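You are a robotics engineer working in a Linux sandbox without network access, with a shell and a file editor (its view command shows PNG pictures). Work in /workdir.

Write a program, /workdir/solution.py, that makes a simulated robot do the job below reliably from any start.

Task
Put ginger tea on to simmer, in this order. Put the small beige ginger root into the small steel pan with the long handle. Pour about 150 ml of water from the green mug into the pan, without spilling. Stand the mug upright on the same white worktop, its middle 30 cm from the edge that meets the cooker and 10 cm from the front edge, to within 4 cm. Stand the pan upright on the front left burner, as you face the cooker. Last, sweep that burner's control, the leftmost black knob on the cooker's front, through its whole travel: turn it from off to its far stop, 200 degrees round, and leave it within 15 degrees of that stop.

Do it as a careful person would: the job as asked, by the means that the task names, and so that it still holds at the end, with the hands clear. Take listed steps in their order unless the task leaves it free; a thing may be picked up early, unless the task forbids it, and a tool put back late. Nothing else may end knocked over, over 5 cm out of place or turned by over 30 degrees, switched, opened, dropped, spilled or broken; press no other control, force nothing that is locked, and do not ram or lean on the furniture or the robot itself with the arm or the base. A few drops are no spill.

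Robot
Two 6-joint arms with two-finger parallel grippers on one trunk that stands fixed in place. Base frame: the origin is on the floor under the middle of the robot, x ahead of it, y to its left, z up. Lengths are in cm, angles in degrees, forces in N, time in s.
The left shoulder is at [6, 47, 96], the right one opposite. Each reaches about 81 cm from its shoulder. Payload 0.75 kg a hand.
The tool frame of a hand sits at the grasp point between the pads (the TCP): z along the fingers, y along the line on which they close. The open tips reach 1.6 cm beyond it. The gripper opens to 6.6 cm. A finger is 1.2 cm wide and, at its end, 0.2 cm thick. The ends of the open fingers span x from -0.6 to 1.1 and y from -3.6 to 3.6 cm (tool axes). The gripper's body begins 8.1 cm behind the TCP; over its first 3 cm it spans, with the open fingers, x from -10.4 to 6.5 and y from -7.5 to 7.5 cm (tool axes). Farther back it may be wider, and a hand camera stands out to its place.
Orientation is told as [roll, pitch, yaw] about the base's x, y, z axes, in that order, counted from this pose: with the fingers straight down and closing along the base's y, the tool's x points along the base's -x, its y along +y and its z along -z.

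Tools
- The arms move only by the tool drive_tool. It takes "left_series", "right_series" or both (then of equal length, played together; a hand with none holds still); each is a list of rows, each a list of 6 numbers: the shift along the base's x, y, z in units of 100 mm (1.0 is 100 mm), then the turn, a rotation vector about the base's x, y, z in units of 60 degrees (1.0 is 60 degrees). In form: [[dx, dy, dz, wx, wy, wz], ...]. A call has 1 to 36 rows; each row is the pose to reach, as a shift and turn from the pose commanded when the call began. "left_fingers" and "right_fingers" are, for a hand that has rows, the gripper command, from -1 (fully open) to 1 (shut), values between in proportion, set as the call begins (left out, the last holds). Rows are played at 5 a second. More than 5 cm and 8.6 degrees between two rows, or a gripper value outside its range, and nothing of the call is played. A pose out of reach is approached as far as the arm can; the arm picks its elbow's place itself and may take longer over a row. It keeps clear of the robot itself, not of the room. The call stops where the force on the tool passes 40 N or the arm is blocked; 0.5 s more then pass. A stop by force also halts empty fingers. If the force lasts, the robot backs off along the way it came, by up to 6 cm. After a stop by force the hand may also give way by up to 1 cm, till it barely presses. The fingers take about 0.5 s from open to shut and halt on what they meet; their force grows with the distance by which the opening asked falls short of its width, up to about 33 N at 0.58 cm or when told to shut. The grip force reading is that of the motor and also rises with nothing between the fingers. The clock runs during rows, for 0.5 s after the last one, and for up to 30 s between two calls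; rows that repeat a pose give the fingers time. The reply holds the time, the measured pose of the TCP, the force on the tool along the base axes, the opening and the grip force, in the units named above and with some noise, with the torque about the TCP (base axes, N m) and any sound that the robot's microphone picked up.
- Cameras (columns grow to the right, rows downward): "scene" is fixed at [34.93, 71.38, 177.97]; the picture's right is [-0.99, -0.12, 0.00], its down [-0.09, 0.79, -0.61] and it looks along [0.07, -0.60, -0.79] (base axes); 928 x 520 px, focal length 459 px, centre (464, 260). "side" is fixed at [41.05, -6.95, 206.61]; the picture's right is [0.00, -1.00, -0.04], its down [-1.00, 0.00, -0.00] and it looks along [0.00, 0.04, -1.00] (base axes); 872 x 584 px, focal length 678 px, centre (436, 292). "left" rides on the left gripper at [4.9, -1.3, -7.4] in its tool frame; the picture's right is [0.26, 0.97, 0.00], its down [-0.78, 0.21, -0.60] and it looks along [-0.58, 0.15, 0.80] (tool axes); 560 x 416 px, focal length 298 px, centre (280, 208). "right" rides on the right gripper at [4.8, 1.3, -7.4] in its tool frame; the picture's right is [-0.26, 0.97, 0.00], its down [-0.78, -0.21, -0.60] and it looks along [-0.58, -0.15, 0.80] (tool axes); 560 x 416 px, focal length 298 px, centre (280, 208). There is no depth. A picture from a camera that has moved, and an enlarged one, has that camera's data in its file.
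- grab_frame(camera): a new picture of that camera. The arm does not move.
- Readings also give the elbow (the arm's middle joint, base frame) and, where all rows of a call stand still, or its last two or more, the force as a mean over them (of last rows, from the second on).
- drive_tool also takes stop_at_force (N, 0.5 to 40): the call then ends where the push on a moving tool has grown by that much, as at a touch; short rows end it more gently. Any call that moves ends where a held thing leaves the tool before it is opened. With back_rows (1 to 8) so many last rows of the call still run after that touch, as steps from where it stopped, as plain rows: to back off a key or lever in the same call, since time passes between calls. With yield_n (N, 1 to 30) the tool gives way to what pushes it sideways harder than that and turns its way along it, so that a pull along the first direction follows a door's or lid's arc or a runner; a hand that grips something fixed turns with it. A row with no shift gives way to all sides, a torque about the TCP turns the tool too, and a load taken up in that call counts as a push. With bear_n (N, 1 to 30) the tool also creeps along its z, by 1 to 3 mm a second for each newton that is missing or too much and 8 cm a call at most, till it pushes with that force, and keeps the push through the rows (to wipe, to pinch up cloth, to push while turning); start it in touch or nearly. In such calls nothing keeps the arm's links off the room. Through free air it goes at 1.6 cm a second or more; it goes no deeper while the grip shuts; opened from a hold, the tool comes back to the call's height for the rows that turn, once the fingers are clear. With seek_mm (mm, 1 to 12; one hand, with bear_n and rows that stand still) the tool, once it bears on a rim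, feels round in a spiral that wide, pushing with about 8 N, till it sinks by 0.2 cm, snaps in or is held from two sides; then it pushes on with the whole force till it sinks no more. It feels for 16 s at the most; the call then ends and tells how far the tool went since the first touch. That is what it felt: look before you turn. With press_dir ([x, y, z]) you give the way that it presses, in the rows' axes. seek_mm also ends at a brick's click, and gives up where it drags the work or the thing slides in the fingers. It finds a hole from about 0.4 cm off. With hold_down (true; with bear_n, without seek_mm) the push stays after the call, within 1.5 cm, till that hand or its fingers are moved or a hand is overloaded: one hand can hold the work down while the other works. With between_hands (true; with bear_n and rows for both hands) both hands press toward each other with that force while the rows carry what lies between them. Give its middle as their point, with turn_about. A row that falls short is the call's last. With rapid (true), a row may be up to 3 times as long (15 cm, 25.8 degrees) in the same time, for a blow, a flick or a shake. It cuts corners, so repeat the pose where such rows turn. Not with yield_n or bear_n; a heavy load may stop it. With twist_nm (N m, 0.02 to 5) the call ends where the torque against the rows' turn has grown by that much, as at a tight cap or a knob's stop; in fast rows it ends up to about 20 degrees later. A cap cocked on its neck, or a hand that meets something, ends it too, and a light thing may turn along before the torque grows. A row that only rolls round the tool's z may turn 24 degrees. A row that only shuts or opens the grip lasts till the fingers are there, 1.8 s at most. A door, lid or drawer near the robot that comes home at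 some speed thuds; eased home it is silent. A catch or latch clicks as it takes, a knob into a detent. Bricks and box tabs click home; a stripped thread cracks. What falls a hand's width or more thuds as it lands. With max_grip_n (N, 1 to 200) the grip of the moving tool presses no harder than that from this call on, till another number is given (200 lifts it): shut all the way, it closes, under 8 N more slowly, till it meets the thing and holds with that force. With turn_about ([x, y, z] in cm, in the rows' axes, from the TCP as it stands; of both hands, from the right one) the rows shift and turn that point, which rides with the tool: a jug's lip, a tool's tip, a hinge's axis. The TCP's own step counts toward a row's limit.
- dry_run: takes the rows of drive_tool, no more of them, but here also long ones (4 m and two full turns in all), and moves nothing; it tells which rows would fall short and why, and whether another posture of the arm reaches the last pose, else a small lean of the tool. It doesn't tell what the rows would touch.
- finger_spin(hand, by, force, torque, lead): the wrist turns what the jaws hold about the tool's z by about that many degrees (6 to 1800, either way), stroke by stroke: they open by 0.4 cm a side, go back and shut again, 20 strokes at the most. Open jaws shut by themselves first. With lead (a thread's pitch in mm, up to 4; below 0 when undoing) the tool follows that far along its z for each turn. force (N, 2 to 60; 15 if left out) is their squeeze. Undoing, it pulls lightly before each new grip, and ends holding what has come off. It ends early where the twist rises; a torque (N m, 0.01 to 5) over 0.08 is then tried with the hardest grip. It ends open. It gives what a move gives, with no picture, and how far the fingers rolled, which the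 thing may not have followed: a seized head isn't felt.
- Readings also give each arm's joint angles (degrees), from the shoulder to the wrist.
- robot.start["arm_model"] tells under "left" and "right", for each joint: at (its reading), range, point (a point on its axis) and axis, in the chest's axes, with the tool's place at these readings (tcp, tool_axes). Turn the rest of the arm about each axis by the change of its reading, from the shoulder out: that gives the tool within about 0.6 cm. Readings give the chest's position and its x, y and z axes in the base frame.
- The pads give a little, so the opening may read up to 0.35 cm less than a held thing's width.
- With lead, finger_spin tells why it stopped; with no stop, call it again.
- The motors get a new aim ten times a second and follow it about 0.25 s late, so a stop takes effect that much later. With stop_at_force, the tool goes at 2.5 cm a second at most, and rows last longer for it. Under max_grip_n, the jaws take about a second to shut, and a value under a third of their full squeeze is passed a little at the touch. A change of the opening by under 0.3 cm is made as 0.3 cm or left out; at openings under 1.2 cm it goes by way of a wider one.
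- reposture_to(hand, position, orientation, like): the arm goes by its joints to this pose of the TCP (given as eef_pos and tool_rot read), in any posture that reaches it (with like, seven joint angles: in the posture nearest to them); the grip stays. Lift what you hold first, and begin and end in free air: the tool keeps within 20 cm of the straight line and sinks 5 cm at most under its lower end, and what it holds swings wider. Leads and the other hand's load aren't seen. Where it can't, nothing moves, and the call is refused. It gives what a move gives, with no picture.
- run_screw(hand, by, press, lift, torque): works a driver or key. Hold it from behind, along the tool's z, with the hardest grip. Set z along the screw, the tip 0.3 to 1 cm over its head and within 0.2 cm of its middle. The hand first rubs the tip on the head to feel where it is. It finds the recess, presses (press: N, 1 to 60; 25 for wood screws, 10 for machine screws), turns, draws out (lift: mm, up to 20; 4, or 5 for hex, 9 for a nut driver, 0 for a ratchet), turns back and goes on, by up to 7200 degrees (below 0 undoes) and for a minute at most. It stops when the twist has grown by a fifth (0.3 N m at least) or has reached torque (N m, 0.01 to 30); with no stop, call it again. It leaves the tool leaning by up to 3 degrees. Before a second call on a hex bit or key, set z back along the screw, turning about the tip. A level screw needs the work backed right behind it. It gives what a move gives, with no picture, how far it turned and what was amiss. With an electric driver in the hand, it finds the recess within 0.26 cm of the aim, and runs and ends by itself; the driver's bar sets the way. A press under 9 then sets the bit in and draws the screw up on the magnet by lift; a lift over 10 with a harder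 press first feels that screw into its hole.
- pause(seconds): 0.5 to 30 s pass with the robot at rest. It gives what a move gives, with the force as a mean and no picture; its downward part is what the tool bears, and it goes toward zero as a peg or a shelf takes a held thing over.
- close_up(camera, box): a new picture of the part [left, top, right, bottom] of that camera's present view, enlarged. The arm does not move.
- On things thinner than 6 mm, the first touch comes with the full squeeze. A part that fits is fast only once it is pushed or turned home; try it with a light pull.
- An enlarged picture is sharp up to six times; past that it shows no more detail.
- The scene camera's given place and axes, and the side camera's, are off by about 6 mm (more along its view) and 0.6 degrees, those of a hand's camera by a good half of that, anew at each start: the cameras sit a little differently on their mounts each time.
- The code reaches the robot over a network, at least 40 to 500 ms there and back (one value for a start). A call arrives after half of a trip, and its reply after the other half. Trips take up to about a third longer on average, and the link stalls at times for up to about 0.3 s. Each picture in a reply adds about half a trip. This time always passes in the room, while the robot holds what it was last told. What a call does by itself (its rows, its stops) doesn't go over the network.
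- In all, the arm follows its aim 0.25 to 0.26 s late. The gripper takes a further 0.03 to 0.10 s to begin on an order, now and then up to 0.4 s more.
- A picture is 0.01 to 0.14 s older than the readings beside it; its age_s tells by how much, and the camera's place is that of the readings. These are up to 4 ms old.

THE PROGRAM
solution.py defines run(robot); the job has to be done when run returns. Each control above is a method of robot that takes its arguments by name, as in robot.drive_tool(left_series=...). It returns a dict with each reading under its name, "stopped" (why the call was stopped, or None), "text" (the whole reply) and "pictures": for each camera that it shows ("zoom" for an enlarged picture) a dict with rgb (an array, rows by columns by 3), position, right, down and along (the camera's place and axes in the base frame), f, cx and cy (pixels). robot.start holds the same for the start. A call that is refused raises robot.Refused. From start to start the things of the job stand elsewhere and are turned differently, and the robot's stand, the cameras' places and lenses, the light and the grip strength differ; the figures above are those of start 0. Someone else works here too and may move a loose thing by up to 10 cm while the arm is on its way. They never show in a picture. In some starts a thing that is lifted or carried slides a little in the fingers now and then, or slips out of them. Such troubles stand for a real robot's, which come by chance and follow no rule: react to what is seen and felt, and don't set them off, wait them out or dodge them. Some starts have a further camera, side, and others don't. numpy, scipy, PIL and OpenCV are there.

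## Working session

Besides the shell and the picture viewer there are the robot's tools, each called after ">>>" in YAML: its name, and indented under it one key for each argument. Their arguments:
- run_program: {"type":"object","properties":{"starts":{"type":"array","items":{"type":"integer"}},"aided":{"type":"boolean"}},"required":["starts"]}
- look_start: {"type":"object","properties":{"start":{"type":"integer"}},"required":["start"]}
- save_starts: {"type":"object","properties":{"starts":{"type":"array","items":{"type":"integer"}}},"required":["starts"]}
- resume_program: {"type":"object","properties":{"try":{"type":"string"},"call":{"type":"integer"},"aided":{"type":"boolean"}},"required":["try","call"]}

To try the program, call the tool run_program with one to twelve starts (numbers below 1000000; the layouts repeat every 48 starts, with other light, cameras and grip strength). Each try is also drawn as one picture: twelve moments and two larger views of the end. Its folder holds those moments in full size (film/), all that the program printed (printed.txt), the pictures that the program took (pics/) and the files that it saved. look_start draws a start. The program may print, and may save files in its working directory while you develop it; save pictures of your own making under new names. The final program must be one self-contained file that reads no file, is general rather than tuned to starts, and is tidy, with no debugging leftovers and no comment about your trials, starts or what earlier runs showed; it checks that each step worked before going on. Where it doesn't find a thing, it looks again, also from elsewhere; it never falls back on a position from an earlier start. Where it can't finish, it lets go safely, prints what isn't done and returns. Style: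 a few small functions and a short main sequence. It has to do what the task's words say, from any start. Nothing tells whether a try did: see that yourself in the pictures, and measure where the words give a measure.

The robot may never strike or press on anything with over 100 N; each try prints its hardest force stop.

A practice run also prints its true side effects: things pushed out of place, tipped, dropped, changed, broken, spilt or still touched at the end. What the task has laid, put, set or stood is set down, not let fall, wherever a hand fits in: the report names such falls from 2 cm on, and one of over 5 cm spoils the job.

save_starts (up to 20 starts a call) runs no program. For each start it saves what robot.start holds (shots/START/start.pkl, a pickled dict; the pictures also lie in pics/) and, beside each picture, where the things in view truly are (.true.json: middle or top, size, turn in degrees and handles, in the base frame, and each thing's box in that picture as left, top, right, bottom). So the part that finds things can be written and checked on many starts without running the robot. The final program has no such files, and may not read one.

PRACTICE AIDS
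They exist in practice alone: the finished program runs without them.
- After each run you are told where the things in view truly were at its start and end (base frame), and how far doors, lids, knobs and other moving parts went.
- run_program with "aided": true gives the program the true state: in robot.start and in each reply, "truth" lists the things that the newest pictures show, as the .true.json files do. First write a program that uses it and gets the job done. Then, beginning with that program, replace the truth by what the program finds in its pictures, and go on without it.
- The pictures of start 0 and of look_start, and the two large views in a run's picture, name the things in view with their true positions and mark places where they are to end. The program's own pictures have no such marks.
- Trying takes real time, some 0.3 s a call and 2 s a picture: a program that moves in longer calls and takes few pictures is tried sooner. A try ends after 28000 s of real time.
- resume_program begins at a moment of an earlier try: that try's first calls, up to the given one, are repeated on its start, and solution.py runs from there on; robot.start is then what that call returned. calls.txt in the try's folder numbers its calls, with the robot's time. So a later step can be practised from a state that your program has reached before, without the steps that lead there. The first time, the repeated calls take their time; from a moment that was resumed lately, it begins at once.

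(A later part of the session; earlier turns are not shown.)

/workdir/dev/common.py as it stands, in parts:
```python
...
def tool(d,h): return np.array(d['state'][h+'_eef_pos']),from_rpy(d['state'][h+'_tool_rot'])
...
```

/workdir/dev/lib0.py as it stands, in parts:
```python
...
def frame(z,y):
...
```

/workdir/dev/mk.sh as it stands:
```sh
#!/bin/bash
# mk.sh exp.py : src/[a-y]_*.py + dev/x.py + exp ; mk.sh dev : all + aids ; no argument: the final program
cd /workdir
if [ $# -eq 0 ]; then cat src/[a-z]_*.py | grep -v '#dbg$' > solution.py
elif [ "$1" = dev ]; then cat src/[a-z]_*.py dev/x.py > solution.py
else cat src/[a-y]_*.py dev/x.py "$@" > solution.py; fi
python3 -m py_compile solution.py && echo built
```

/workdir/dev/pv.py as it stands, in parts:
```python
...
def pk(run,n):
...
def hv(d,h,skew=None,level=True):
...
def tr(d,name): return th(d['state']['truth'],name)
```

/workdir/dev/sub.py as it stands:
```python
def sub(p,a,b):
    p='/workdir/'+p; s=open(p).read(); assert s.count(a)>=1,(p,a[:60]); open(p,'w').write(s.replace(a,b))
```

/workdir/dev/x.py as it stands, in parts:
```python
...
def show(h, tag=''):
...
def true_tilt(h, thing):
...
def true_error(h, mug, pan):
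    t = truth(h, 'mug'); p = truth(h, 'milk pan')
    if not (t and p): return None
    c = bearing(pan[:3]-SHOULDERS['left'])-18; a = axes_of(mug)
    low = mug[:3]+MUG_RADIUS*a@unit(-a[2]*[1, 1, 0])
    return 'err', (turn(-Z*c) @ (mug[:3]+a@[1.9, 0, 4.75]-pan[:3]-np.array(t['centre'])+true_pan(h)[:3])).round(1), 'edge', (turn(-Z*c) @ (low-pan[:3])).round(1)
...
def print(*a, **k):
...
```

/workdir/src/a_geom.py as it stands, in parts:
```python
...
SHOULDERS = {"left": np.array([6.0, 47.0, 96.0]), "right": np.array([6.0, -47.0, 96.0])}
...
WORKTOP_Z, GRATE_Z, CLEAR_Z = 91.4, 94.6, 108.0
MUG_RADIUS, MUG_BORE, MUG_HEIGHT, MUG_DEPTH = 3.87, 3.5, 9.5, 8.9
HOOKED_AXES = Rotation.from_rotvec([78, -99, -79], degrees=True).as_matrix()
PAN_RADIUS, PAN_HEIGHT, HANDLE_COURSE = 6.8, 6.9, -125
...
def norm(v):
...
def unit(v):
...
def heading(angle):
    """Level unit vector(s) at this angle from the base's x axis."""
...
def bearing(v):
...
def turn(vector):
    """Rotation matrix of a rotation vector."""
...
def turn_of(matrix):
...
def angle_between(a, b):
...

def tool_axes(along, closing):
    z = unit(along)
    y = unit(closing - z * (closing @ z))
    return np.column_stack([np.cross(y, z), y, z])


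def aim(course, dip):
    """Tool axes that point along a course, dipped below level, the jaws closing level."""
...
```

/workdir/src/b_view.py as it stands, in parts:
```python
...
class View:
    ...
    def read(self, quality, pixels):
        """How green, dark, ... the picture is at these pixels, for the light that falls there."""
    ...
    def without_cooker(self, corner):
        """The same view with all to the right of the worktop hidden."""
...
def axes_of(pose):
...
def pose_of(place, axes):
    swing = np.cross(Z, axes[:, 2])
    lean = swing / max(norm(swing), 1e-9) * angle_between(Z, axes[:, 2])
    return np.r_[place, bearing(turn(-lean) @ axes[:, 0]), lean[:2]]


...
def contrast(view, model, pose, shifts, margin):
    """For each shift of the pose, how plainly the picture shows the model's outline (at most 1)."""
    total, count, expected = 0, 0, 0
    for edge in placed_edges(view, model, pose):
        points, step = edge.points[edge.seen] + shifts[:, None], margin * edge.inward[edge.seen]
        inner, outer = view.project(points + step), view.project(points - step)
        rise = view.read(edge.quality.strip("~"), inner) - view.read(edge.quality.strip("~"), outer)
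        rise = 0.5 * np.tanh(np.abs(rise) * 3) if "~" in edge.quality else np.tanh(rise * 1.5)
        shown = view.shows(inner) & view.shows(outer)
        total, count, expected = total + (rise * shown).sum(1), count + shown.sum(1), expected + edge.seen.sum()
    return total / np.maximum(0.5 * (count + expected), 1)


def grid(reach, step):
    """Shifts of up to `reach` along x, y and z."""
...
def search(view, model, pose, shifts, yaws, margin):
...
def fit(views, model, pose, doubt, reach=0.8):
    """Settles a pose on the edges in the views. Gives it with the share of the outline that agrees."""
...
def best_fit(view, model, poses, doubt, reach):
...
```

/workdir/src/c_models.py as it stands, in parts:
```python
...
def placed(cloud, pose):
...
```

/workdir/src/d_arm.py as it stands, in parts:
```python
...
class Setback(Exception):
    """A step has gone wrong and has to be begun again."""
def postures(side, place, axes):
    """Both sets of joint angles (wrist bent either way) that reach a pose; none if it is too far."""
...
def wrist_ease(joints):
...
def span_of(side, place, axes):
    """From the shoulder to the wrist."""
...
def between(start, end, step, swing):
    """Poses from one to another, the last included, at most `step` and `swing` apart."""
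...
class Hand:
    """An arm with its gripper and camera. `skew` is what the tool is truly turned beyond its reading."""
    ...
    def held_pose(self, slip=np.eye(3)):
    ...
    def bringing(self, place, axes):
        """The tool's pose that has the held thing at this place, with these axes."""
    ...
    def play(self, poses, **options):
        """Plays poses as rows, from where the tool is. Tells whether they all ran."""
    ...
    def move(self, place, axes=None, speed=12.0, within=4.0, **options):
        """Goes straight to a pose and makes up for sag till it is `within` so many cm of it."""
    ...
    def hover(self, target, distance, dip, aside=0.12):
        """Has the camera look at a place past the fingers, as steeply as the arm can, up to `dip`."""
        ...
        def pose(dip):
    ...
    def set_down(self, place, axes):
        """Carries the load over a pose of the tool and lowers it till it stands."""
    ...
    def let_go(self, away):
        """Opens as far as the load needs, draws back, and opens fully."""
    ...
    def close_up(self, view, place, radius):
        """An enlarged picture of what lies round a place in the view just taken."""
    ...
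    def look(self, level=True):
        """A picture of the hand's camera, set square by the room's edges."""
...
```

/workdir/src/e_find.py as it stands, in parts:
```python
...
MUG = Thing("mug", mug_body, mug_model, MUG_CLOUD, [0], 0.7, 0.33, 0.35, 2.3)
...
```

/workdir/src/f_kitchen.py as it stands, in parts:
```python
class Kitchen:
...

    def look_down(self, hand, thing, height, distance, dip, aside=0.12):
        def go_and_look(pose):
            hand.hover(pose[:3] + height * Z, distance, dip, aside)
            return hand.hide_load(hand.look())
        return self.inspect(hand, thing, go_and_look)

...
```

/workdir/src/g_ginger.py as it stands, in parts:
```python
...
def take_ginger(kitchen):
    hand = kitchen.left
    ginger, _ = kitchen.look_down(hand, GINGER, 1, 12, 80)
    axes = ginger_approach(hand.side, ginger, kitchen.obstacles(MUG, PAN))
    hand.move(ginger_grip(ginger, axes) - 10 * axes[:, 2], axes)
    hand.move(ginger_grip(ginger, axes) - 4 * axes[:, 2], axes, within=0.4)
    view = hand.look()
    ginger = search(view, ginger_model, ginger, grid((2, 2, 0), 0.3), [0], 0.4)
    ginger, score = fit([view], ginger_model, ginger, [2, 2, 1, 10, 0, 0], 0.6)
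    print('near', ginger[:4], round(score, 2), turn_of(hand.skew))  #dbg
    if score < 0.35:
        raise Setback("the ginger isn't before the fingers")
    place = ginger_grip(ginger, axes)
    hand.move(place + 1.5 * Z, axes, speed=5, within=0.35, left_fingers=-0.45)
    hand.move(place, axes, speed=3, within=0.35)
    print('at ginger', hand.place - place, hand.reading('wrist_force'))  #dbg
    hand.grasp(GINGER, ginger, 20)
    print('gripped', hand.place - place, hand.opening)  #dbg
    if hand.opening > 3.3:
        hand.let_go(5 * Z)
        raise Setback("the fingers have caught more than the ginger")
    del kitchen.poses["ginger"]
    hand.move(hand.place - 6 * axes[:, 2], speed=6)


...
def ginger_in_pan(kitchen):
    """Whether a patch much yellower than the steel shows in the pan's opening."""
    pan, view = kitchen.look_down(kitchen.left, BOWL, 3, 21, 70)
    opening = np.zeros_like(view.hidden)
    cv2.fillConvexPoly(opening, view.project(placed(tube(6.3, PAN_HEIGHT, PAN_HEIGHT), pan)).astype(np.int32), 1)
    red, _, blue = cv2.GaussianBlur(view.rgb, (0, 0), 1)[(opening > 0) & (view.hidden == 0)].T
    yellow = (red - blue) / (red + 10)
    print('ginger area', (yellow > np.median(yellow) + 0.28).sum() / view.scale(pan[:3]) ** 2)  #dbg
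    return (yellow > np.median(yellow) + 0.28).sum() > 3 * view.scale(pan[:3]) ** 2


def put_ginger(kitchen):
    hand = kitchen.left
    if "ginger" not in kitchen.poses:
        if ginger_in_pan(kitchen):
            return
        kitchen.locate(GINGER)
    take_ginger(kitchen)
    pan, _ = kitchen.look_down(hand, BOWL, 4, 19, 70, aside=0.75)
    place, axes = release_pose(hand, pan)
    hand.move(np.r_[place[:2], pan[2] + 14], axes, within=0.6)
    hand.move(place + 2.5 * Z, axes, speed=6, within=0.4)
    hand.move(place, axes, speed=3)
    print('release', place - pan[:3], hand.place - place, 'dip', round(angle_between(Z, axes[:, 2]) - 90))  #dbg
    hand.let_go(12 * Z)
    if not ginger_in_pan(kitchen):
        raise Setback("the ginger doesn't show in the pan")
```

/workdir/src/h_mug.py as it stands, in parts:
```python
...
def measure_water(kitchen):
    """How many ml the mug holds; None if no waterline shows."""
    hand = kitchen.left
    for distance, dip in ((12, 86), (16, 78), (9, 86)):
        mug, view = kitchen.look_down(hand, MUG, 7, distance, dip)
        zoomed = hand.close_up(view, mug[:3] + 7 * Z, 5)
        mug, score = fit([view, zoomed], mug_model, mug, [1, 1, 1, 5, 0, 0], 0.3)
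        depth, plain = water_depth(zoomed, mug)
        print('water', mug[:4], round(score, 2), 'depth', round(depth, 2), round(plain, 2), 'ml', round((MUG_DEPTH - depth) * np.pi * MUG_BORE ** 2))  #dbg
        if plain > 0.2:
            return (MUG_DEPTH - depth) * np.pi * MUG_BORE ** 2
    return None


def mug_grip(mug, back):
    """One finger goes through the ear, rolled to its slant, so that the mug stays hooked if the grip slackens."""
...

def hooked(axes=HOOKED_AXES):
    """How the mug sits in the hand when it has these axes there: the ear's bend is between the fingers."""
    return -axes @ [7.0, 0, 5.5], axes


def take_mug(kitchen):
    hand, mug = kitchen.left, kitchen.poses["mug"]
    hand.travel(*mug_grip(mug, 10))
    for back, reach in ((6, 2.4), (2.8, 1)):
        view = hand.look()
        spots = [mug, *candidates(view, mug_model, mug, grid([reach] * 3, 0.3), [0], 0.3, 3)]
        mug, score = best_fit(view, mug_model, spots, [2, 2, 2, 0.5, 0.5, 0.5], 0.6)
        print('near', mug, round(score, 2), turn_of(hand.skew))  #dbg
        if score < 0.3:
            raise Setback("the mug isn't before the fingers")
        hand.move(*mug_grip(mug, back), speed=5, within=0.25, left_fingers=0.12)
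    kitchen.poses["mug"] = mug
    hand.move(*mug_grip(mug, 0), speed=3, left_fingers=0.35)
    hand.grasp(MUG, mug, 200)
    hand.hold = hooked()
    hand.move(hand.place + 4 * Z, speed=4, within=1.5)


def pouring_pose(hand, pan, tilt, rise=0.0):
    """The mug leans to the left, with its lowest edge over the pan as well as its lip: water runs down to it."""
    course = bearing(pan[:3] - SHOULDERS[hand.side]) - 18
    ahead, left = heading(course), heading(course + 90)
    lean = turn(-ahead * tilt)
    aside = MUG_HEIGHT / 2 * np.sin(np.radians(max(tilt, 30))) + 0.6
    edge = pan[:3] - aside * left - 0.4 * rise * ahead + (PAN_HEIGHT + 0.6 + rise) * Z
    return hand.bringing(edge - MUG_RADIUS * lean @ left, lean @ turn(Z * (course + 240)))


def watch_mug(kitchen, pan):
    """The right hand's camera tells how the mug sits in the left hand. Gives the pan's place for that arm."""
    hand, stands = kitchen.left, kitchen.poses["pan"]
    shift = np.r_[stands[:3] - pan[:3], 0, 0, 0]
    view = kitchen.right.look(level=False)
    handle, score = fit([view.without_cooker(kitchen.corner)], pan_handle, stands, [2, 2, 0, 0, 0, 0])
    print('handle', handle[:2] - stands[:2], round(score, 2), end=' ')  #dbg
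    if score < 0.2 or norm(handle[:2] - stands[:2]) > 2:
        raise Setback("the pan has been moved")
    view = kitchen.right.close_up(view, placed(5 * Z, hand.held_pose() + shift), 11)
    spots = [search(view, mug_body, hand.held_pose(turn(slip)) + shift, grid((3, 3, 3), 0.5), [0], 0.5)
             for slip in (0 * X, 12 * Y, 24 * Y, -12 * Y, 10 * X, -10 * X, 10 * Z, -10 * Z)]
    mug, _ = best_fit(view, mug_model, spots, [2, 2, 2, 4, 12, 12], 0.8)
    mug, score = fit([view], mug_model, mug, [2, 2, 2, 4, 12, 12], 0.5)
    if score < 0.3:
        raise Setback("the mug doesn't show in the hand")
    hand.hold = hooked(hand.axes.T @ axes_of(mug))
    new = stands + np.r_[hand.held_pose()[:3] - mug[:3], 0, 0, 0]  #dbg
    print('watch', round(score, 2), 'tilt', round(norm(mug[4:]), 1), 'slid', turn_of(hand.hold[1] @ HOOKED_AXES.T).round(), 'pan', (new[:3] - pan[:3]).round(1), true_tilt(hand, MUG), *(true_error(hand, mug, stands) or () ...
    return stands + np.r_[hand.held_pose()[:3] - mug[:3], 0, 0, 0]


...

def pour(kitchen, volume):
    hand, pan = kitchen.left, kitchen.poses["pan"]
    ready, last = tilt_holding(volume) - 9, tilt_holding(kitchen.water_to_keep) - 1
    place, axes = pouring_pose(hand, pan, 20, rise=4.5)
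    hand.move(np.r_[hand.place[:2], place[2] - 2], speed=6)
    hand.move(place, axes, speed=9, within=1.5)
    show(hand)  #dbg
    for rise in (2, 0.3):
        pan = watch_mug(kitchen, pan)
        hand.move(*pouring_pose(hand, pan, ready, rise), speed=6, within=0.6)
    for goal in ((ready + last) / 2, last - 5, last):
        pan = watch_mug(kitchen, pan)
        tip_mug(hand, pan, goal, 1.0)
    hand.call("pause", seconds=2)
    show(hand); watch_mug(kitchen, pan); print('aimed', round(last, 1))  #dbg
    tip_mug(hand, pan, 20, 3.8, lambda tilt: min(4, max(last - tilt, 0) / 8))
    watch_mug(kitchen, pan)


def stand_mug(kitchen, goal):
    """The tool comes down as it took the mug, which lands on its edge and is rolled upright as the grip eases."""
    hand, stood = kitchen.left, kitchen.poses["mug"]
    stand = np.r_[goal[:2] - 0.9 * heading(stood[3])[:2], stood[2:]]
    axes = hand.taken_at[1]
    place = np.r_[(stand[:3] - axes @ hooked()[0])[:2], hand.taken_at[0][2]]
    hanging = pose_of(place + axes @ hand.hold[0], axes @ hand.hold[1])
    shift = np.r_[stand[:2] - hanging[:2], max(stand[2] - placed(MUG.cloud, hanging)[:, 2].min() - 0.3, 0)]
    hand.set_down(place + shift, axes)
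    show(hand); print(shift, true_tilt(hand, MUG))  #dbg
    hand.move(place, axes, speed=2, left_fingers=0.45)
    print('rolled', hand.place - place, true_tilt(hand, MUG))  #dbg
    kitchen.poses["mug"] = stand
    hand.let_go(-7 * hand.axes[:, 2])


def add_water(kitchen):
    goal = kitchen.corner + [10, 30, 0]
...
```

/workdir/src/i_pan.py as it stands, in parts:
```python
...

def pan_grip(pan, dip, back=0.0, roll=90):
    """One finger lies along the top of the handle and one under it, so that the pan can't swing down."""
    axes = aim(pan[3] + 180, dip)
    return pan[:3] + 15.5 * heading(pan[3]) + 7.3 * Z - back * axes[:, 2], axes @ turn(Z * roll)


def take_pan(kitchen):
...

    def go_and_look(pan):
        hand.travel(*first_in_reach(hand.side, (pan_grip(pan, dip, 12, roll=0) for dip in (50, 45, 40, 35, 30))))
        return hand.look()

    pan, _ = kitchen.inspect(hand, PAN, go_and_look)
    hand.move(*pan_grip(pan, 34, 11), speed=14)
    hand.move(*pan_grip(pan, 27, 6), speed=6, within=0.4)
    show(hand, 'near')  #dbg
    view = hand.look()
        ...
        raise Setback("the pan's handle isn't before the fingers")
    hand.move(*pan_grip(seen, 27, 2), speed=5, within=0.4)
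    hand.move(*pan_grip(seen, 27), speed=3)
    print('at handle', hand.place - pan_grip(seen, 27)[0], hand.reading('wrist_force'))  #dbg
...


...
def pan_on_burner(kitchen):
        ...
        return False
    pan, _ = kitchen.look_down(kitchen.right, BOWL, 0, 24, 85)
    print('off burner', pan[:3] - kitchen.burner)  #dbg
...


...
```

View /workdir/dev/a.png

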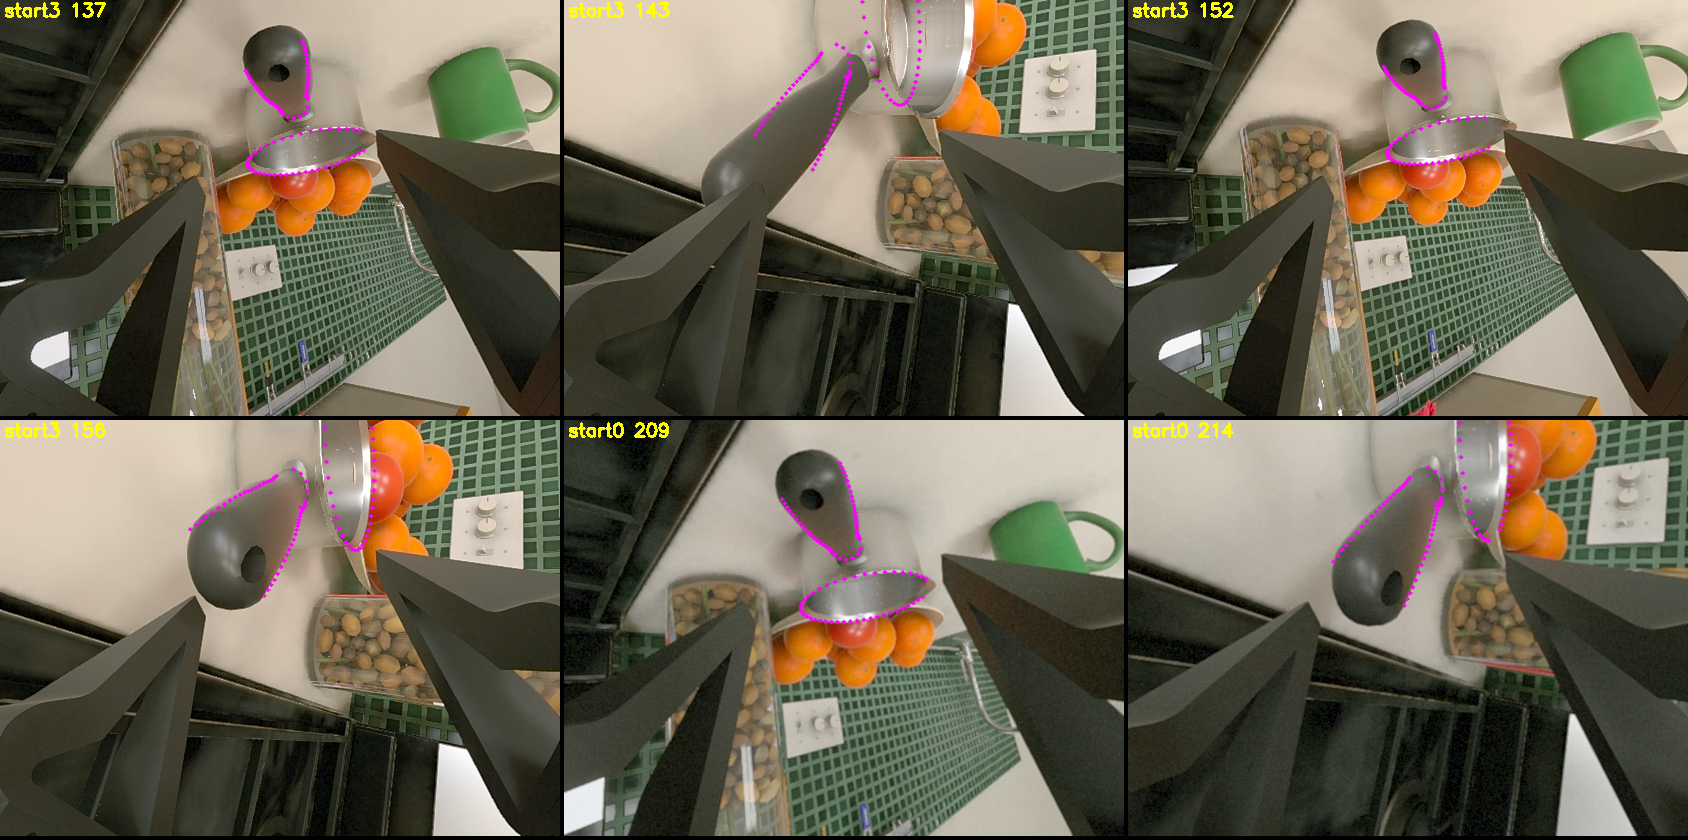

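```bash
cd /workdir/dev && cat > ed.py <<'EOF'
from sub import sub
sub('src/i_pan.py','''def pan_grip(pan, dip, back=0.0, roll=90):
    """One finger lies along the top of the handle and one under it, so that the pan can't swing down."""
    axes = aim(pan[3] + 180, dip)
    return pan[:3] + 15.5 * heading(pan[3]) + 7.3 * Z - back * axes[:, 2], axes @ turn(Z * roll)
''','''def pan_grip(pan, dip, back=0.0, above=0.0, roll=90):
    """One finger lies along the top of the handle and one under it, so that the pan can't swing down."""
    place = pan[:3] + (15.5 + back) * heading(pan[3]) + (7.3 + 0.24 * back + above) * Z
    return place, aim(pan[3] + 180, dip) @ turn(Z * roll)
''')
sub('src/i_pan.py','pan_grip(pan, dip, 12, roll=0)','pan_grip(pan, dip, 8.5, 7, roll=0)')
sub('src/i_pan.py','''    hand.move(*pan_grip(pan, 34, 11), speed=14)
    hand.move(*pan_grip(pan, 27, 6), speed=6, within=0.4)
''','''    hand.move(*pan_grip(pan, 32, 11, 3), speed=14)
    hand.move(*pan_grip(pan, 27, 9), speed=6, within=0.4)
''')
sub('src/i_pan.py','''    hand.move(*pan_grip(seen, 27, 2), speed=5, within=0.4)
''','''    for back in (8, 2):
        hand.move(*pan_grip(seen, 27, back), speed=5, within=0.4)
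''')
sub('src/b_view.py','expected + edge.seen.sum()\n    return total','expected + len(edge.seen)\n    return total')
sub('src/f_kitchen.py','''    def look_down(self, hand, thing, height, distance, dip, aside=0.12):
        def go_and_look(pose):
            hand.hover(pose[:3] + height * Z, distance, dip, aside)''','''    def look_down(self, hand, thing, spot, distance, dip, aside=0.12):
        """Inspects a thing from above, aiming at a spot given in its own frame."""
        def go_and_look(pose):
            hand.hover(placed(spot, pose), distance, dip, aside)''')
sub('src/g_ginger.py','GINGER, 1, 12','GINGER, Z, 12')
sub('src/g_ginger.py','BOWL, 3, 21','BOWL, 3 * Z, 21')
sub('src/g_ginger.py','BOWL, 4, 19','BOWL, 4 * Z, 19')
sub('src/i_pan.py','BOWL, 0, 24','BOWL, 0 * Z, 24')
sub('src/h_mug.py','((12, 86), (16, 78), (9, 86))','((14, 86), (17, 78), (11, 86))')
sub('src/h_mug.py','MUG, 7, distance','MUG, 2.5 * X + 7 * Z, distance')
sub('src/h_mug.py','if plain > 0.2:','if plain > np.interp(depth, (5, 7.5), (0.25, 0.1)):')
EOF
python3 ed.py; cat > t21.py <<'EOF'
from pv import *
np.set_printoptions(precision=0, suppress=True, linewidth=200)
class H: side='left'; bringing=Hand.bringing
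def pp(hand, pan, tilt, dc, psi):
    course = bearing(pan[:3] - SHOULDERS[hand.side]) + dc
    ahead, left = heading(course), heading(course + 90)
    lean = turn(-ahead * tilt)
    aside = MUG_HEIGHT / 2 * np.sin(np.radians(max(tilt, 30))) + 0.6
    edge = pan[:3] - aside * left + (PAN_HEIGHT + 0.6) * Z
    return hand.bringing(edge - MUG_RADIUS * lean @ left, lean @ turn(Z * (course + 270+psi)))
for dc,psi in product((-18,-8,2),(-30,-42)):
  out=[]
  for slip in ((-12,12,2),(-5,27,0),(-3,5,4),(-12,0,0)):
    h=H(); h.hold=hooked(turn(np.array(slip))@HOOKED_AXES)
    st=[];le=[];bend=[]
    for C in ((31,-19),(31,6),(41,-9),(36,-14)):
        pan=np.r_[C[0]+25.5,C[1]+16.8,91.4]
        for t in (20,45,74):
            P=pp(h,pan,t,dc,psi); o=postures('left',*P)[0]; st.append(norm(span_of('left',*P))); le.append(wrist_ease(o)); bend.append(o[5])
    out.append('st %.1f ease %3.0f bend %2.0f'%(max(st),min(le),min(bend)))
  print(dc,psi,' | '.join(out))
EOF
python3 t21.py; grep "watch" ../runs/044_start[36]/log.txt | cut -d: -f2 | cut -c28-200
```

```text
-18 -30 st 56.4 ease  37 bend 64 | st 53.8 ease  22 bend 66 | st 55.3 ease  48 bend 52 | st 58.3 ease  39 bend 62
-18 -42 st 58.7 ease  23 bend 78 | st 56.7 ease  19 bend 78 | st 56.5 ease  34 bend 66 | st 59.9 ease  27 bend 76
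-8 -30 st 54.6 ease  32 bend 51 | st 52.8 ease  10 bend 56 | st 53.2 ease  39 bend 38 | st 56.0 ease  46 bend 48
-8 -42 st 56.7 ease  27 bend 66 | st 55.0 ease  11 bend 69 | st 54.3 ease  37 bend 54 | st 57.4 ease  32 bend 63
2 -30 st 53.9 ease  20 bend 39 | st 52.6 ease  -3 bend 47 | st 53.0 ease  24 bend 25 | st 55.3 ease  37 bend 35
2 -42 st 55.2 ease  22 bend 54 | st 53.9 ease   1 bend 60 | st 53.3 ease  25 bend 41 | st 56.1 ease  37 bend 50
ch 0.36 tilt 14.4 slid [-1. 11.  1.] pan [ 0.4 -2.6 -0. ] ('true', 15, 104.9) err [-0.6  0.3 -0.3] edge [-3.3 -1.1 13.4]
ch 0.64 tilt 37.6 slid [-11.  16.  -1.] pan [-0.8  0.9  0.9] ('true', 39, 99.4) err [-0.2  0.3 -0.4] edge [-0.9 -2.8  8.3]
ch 0.6 tilt 39.3 slid [-10.  16.  -2.] pan [-0.2 -0.1  0.2] ('true', 40, 98.3) err [-0.2  0.2 -0.4] edge [ 0.1 -3.9  7.5]
ch 0.47 tilt 54.7 slid [-11.  15.  -2.] pan [0.1 0.  0.3] ('true', 55, 98.2) err [-0.2  0.2 -0.3] edge [ 0.  -4.3  7.7]
ch 0.47 tilt 66.9 slid [-11.  15.  -2.] pan [-0.1 -0.1  0.3] ('true', 67, 97.8) err [-0.2  0.2 -0.3] edge [-0.  -4.9  7.3]
ch 0.47 tilt 71.3 slid [-11.  15.  -2.] pan [0.1 0.1 0.1] ('true', 72, 97.8) err [-0.2  0.3 -0.3] edge [-0.2 -5.2  7.4]
ch 0.59 tilt 21.2 slid [-11.  16.  -2.] pan [ 0.1  0.4 -1.1] ('true', 22, 101.6) err [-0.2  0.1 -0.3] edge [-1.  -2.9 10.3]
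ch 0.48 tilt 10.4 slid [-12.  13.   4.] pan [ 1.6 -1.2  1.5] ('true', 11, 103.1) err [-0.2 -0.1 -0.1] edge [-3.8 -2.1 11.7]
ch 0.51 tilt 37.9 slid [-13.  14.   3.] pan [-0.2  0.3  1.1] ('true', 39, 98.6) err [-0.3 -0.1 -0. ] edge [-0.7 -3.4  8. ]
ch 0.51 tilt 37.9 slid [-21.  18.  -0.] pan [-0.2  1.2 -0.3] ('true', 38, 98.2) err [ 0.  -0.2 -0. ] edge [ 0.  -3.6  7.6]
ch 0.64 tilt 53.9 slid [-33.  23.  -5.] pan [-0.5  1.7  0. ] ('true', 55, 97.8) err [ 0.4 -0.1  0.1] edge [ 0.5 -4.3  7.5]
ch 0.7 tilt 65.1 slid [-47.  29. -10.] pan [-0.5  1.9 -0.7] ('true', 66, 97.8) err [ 0.8 -0.   0.4] edge [ 0.3 -5.2  7.6]
ch 0.64 tilt 66.2 slid [-52.  31. -12.] pan [-0.1  0.5 -0.8] ('true', 68, 98.5) err [ 0.7 -0.1  0.6] edge [-0.1 -5.5  8. ]
ch 0.69 tilt 66.2 slid [-57.  33. -14.] pan [-0.3  1.2 -1. ] ('true', 68, 98.6) err [ 1.  -0.2  0.5] edge [-0.2 -5.5  8. ]
```

```bash
cd /workdir && sed -n '19,42p' runs/044_start6/log.txt | cut -c1-150 | grep -v watch; cd dev; python3 - <<'EOF'
from pv import *
np.set_printoptions(precision=1, suppress=True, linewidth=200)
L=[]
for f in sorted(glob.glob('/workdir/runs/044_start6/p*.pkl')):
    n=int(f[-7:-4]); d=pk('044_start6',n); s=d['state']
    if d['cam']=='right' and s['left_grip_width']<2: print(n,s['t'],s['left_eef_pos'],np.round(s['left_joint angles']),s['left_grip_width'],np.round(s['left_wrist_force'])); L.append(n+1)
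os.system('python3 t6.py 044_start6 '+' '.join(map(str,L[1:])))
EOF
```

```text
inspect pan [  56.49   -1.59   90.2  -123.22] 0.65 [-2.14  1.82 -2.57]
near [ 41.83   2.65  92.98 162.65  -0.03  -0.06] 0.59 [3.4  3.15 2.18]
near [ 42.13   2.9   92.85 162.67  -0.03  -0.09] 0.46 [3.7  3.04 2.89]
 t 133.4 l [ 44.9   -1.76 110.76] [ 15.7 -80.9 -98.3] F [-16.  10.  -6.] w 0.59 24.2 q [  39.   24.    0.   80.   92.   43. -104.] 
 t 161.1 l [ 51.28   2.84 110.85] [-167.7  -34.    47. ] F [-23.  16.   2.] w 0.59 23.4 q [ 34.  70.   0.  30. 145.  92. -89.] 
aimed 69.7
SHORT [ 34.  71.   0.  30. 145.  92. -89.]
over [0.03 0.03 1.42] [ 0.6 -1.   3.2]
further [ 0.02 -0.02 -0.3 ] [ 0.3 -1.9  3.6]
 t 180.1 l [38.47  4.87 97.5 ] [  45.5  -68.1 -137.5] F [ 0. -2.  4.] w 0.59 24.0 q [  35.   21.    0.  108.  101.   53. -144.] 
[ 2.48 -7.96  0.99] ('true', 8, 91.4)
rolled [ 0.01 -0.32 -0.44] ('true', 26, 89.2)
inspect mug [ 39.79   6.22  91.26 -57.58] 0.53 [-4.5 -1.6  0.8]
inspect mug [ 40.2    6.27  91.64 135.15] 0.32 [-5.41 -1.68 -0.23]
water [ 40.18   6.29  91.64 135.26] 0.27 depth 7.55 0.18 ml 52
inspect mug [ 40.04   6.2   91.5  134.39] 0.39 [-4.79 -1.37 -0.16]
water [ 40.01   6.24  91.61 134.63] 0.33 depth 6.95 0.17 ml 75
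84 133.4 [44.9, -1.76, 110.76] [  39.   24.    0.   80.   92.   43. -104.] 0.59 [-16.  10.  -6.]
88 138.3 [49.06, -2.85, 111.45] [ 35.  41.   0.  64. 113.  62. -96.] 0.59 [-21.  13.  -4.]
92 141.7 [49.15, -3.18, 111.02] [ 35.  43.   0.  61. 114.  65. -97.] 0.59 [-21.  13.  -3.]
96 148.6 [51.08, -1.12, 111.93] [ 34.  51.   0.  55. 128.  75. -93.] 0.59 [-2.  1.  1.]
100 154.4 [51.89, 1.29, 111.5] [ 34.  60.   0.  46. 140.  86. -90.] 0.59 [-3.  2.  0.]
105 161.1 [51.28, 2.84, 110.85] [ 34.  70.   0.  30. 145.  92. -89.] 0.59 [-23.  16.   2.]
109 164.2 [51.21, 2.91, 110.85] [ 34.  71.   0.  30. 145.  92. -89.] 0.59 [-26.  16.   2.]
```

View /workdir/dev/a.png

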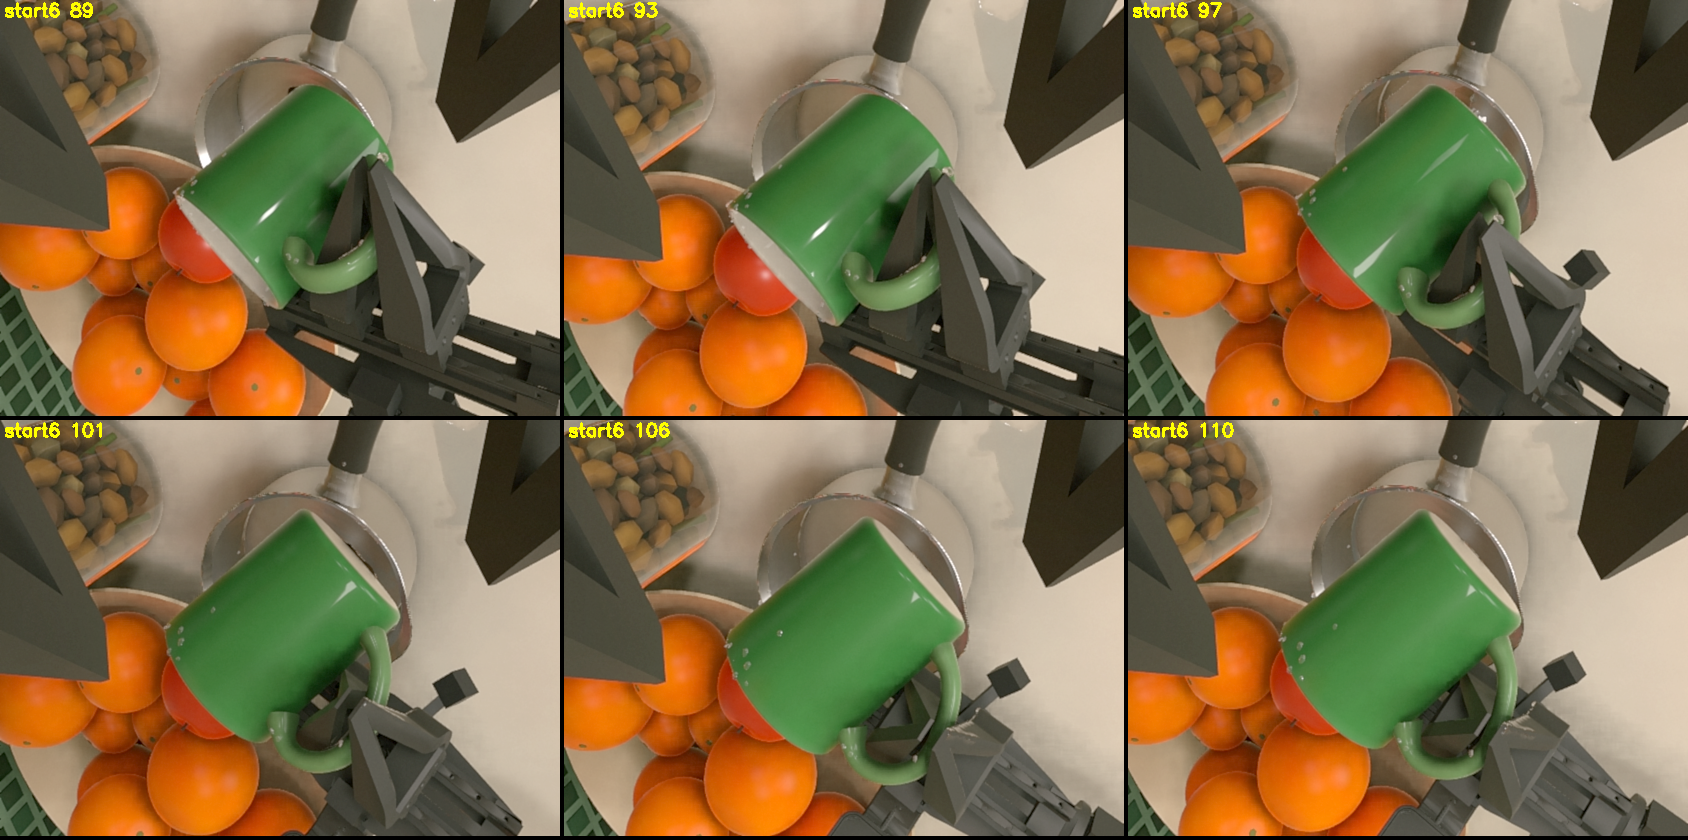

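```bash
cd /workdir/dev && cat > t21.py <<'EOF'
from pv import *
np.set_printoptions(precision=0, suppress=True, linewidth=200)
class H: side='left'; bringing=Hand.bringing
N=turn(np.array([-11,12,1]))@HOOKED_AXES; print(turn_of(N))
def swing(a,b): return turn(unit(np.cross(a,b))*angle_between(a,b))
def pp(hand, pan, tilt, dc, psi):
    course = bearing(pan[:3] - SHOULDERS[hand.side]) + dc
    ahead, left = heading(course), heading(course + 90)
    lean = turn(-ahead * tilt)
    aside = MUG_HEIGHT / 2 * np.sin(np.radians(max(tilt, 30))) + 0.6
    edge = pan[:3] - aside * left + (PAN_HEIGHT + 0.6) * Z
    return hand.bringing(edge - MUG_RADIUS * lean @ left, lean @ turn(Z * (course + 270+psi)))
for dc,psi in product((-18,-12,-6),(-30,-22,-15)):
  out=[]
  for slip in ((-12,12,2),(-5,29,0),(-3,3,4),(-12,0,0),(-12,12,-10)):
    h=H(); h.hold=hooked(swing(N[:,2],(turn(np.array(slip))@HOOKED_AXES)[:,2])@N)
    st=[];le=[];bend=[]
    for C in ((31,-19),(31,6),(41,-9),(36,-14)):
        pan=np.r_[C[0]+25.5,C[1]+16.8,91.4]
        for t in (20,45,74):
            P=pp(h,pan,t,dc,psi); o=postures('left',*P)[0]; st.append(norm(span_of('left',*P))); le.append(wrist_ease(o)); bend.append(o[5])
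    out.append('%.1f %3.0f %2.0f'%(max(st),min(le),min(bend)))
  print(dc,psi,' | '.join(out))
EOF
python3 t21.py
```

```text
[ 62. -95. -72.]
-18 -30 56.3  37 63 | 53.6  19 66 | 57.3  37 64 | 58.8  36 65 | 56.0  40 60
-18 -22 55.6  44 53 | 52.4  19 57 | 56.8  47 54 | 58.4  45 56 | 55.6  40 50
-18 -15 55.5  47 44 | 52.4  20 48 | 56.7  54 45 | 58.4  52 47 | 55.6  40 41
-12 -30 55.1  37 56 | 53.0  12 61 | 56.0  41 56 | 57.3  41 57 | 54.8  37 53
-12 -22 54.3  38 46 | 52.0  11 52 | 55.4  45 46 | 56.8  50 48 | 54.3  36 43
-12 -15 54.3  39 36 | 52.0  10 45 | 55.4  48 37 | 56.9  56 39 | 54.5  35 33
-6 -30 54.2  30 48 | 52.6   5 55 | 55.0  37 48 | 56.2  44 49 | 54.0  32 45
-6 -22 53.6  30 38 | 51.9   2 47 | 54.5  38 38 | 55.8  47 40 | 53.5  31 35
-6 -15 53.6  31 29 | 51.9   0 40 | 54.5  40 29 | 55.8  50 30 | 53.7  27 25
```

```bash
cd /workdir/dev && cat > ed.py <<'EOF'
from sub import sub
s=open('/workdir/src/h_mug.py').read()
i=s.index('def watch_mug'); j=s.index('def pour(')
s=s[:i]+'''def check_pan(kitchen, view):
    stands = kitchen.poses["pan"]
    handle, score = fit([view.without_cooker(kitchen.corner)], pan_handle, stands, [2, 2, 0, 0, 0, 0])
    print('handle', round(norm(handle[:2] - stands[:2]), 1), round(score, 2), end=' ')  #dbg
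    if score < 0.2 or norm(handle[:2] - stands[:2]) > 2:
        raise Setback("the pan has been moved")


def watch_mug(kitchen, pan):
    """The right hand's camera tells how the mug leans in the left hand. Gives the pan's place for that arm."""
    hand, stands = kitchen.left, kitchen.poses["pan"]
    shift = np.r_[stands[:3] - pan[:3], 0, 0, 0]
    view = kitchen.right.look(level=False)
    check_pan(kitchen, view)
    view = kitchen.right.close_up(view, placed(5 * Z, hand.held_pose() + shift), 11)
    spots = [search(view, mug_body, hand.held_pose(turn(slip)) + shift, grid((3, 3, 3), 0.5), [0], 0.5)
             for slip in (0 * Y, 10 * Y, 20 * Y, -10 * Y, 10 * Z, -10 * Z)]
    mug, _ = best_fit(view, mug_body, spots, [2, 2, 2, 0, 12, 12], 0.8)
    mug, score = fit([view], mug_body, mug, [2, 2, 2, 0, 12, 12], 0.5)
    if score < 0.3:
        raise Setback("the mug doesn't show in the hand")
    hand.hold = hooked(turn(swing_between(HOOKED_AXES[:, 2], hand.axes.T @ axes_of(mug)[:, 2])) @ HOOKED_AXES)
    middles = placed(4.75 * Z, hand.held_pose()), placed(4.75 * Z, mug)
    new = stands + np.r_[middles[0] - middles[1], 0, 0, 0]  #dbg
    print('watch', round(score, 2), 'tilt', round(norm(mug[4:]), 1), 'slid', turn_of(hand.hold[1] @ HOOKED_AXES.T).round(), 'pan', (new[:3] - pan[:3]).round(1), true_tilt(hand, MUG), *(true_error(hand, np.r_[mug[:3], hand.held_pose()[3:]], stands) or ()))  #dbg
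    return stands + np.r_[middles[0] - middles[1], 0, 0, 0]


def tip_mug(hand, pan, goal, step, rise=lambda tilt: 0):
    """Tilts the mug over the pan, `step` degrees a row."""
    for _ in range(3):
        tilt = norm(hand.held_pose()[4:])
        tilts = np.linspace(tilt, goal, int(abs(goal - tilt) / step) + 2)[1:]
        first, *rest = (pouring_pose(hand, pan, t, rise(t)) for t in (*tilts, goal))
        hand.play(between((hand.place, hand.axes), first, 1, 4) + rest)
        if abs(norm(hand.held_pose()[4:]) - goal) < 4:
            return
    raise Setback("the mug can't be tilted")


'''+s[j:]
i=s.index('def stand_mug'); j=s.index('def add_water')
s=s[:i]+'''def stand_mug(kitchen, goal):
    """The tool comes down as it took the mug, which lands on its edge and is rolled upright as the grip eases."""
    hand, stood = kitchen.left, kitchen.poses["mug"]
    stand = np.r_[goal[:2] - 0.9 * heading(EAR_COURSE)[:2], stood[2], EAR_COURSE, 0, 0]
    place = np.r_[placed(7 * X, stand)[:2], hand.taken_at[0][2]]
    axes = turn(Z * (EAR_COURSE - 15 - stood[3])) @ hand.taken_at[1]
    hanging = pose_of(place + axes @ hand.hold[0], axes @ hand.hold[1])
    shift = np.r_[stand[:2] - hanging[:2], max(stand[2] - placed(MUG.cloud, hanging)[:, 2].min() - 0.6, 0)]
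    hand.set_down(place + shift, axes)
    show(hand); print(shift, true_tilt(hand, MUG))  #dbg
    hand.move(place, axes, speed=2, left_fingers=0.45)
    print('rolled', hand.place - place, true_tilt(hand, MUG))  #dbg
    kitchen.poses["mug"] = stand
    hand.let_go(-7 * hand.axes[:, 2])


'''+s[j:]
open('/workdir/src/h_mug.py','w').write(s)
sub('src/h_mug.py','SHOULDERS[hand.side]) - 18','SHOULDERS[hand.side]) - 12')
sub('src/h_mug.py','course + 240','course + 246')
sub('src/h_mug.py','def hooked(axes=HOOKED_AXES)','def hooked(axes)')
sub('src/h_mug.py','hooked()','hooked(HOOKED_AXES)')
sub('dev/x.py',"SHOULDERS['left'])-18;","SHOULDERS['left'])-12;")
sub('src/a_geom.py','[78, -99, -79]','[62, -95, -72]')
sub('src/a_geom.py','MUG_RADIUS, MUG_BORE, MUG_HEIGHT, MUG_DEPTH = 3.87, 3.5, 9.5, 8.9','MUG_RADIUS, MUG_BORE, MUG_HEIGHT, MUG_DEPTH, EAR_COURSE = 3.87, 3.5, 9.5, 8.9, 162')
sub('src/a_geom.py','''def tool_axes(''','''def swing_between(a, b):
    """The shortest rotation vector that turns one direction into another."""
    axis = np.cross(a, b)
    return axis / max(norm(axis), 1e-9) * angle_between(a, b)


def tool_axes(''')
sub('src/b_view.py','''    swing = np.cross(Z, axes[:, 2])
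    lean = swing / max(norm(swing), 1e-9) * angle_between(Z, axes[:, 2])
''','''    lean = swing_between(Z, axes[:, 2])
''')
EOF
python3 ed.py; cat > t28.py <<'EOF'
from pv import *
np.set_printoptions(precision=1, suppress=True, linewidth=200)
mug=np.r_[0,0,0,150.,0,0]; p,A=mug_grip(mug,0); print('course',bearing(A[:,2]))
h=pose_of(p+A@hooked(HOOKED_AXES)[0],A@HOOKED_AXES); print('hanging nominal',h)
# body-only fits on observer zooms
for run in ('044_start0','044_start3','044_start6','043_start43'):
  fs=[int(f[-7:-4]) for f in sorted(glob.glob(f'/workdir/runs/{run}/p*.pkl'))]; out=[]; pan=None
  for n in fs:
    d=pk(run,n)
    if d['cam']=='right' and d['state']['left_grip_width']<2 and n+2 in fs:
        t=tr(pk(run,n+2),'mug'); v=hv(pk(run,n+1),'right',level=False)[0]; pl,Rl=tool(d,'left')
        if not t: continue
        best=[]
        for slip in (0*Y,10*Y,20*Y,-10*Y,10*Z,-10*Z):
            A=Rl@turn(slip)@HOOKED_AXES; g=pose_of(pl-A@[7,0,5.5],A)
            best.append(search(v,mug_body,g,grid((3,3,3),.5),[0],.5))
        m,_=best_fit(v,mug_body,best,[2,2,2,0,12,12],.8); m,s=fit([v],mug_body,m,[2,2,2,0,12,12],.5)
        out.append('%d:%+.1f(%.2f)'%(t['tilt'],norm(m[4:])-t['tilt'],s))
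  print(run,*out)
EOF
python3 t28.py
```

```text
course -105.4406003666876
hanging nominal [  0.3   0.8  -1.4 169.8   7.4  -1.2]
044_start0 13:-1.9(0.35) 38:-0.8(0.67) 39:-1.7(0.63) 54:-1.6(0.68) 67:-1.7(0.51) 72:-1.5(0.58)
044_start3 15:-2.9(0.35) 39:-1.5(0.66) 40:-0.4(0.64) 55:-4.9(0.59) 67:-0.1(0.51) 72:-0.7(0.49) 22:-0.8(0.64)
044_start6 11:-0.6(0.49) 39:-1.0(0.56) 38:-0.1(0.55) 55:-1.1(0.70) 66:-0.8(0.73) 68:-1.6(0.73) 68:-1.7(0.73)
043_start43 11:+2.2(0.47) 35:-0.8(0.61) 38:-0.9(0.56) 54:-1.0(0.70) 68:-3.2(0.65) 73:+0.4(0.55) 22:-1.1(0.58)
```

```bash
cd /workdir/dev && cat > ed.py <<'EOF'
from sub import sub
sub('src/h_mug.py','''    place = np.r_[placed(7 * X, stand)[:2], hand.taken_at[0][2]]
    axes = turn(Z * (EAR_COURSE - 15 - stood[3])) @ hand.taken_at[1]
''','''    place, axes = hand.taken_at
    place = np.r_[placed(7 * X, stand)[:2], place[2]]
    axes = turn(Z * (EAR_COURSE - bearing(axes @ HOOKED_AXES[:, 0]))) @ axes
''')
sub('src/h_mug.py','''    hand, stood = kitchen.left, kitchen.poses["mug"]
    stand = np.r_[goal[:2] - 0.9 * heading(EAR_COURSE)[:2], stood[2], EAR_COURSE, 0, 0]''','''    hand = kitchen.left
    stand = np.r_[goal[:2] - 0.9 * heading(EAR_COURSE)[:2], kitchen.poses["mug"][2], EAR_COURSE, 0, 0]''')
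EOF
python3 ed.py; cd ..; dev/mk.sh dev
```

```text
built
```

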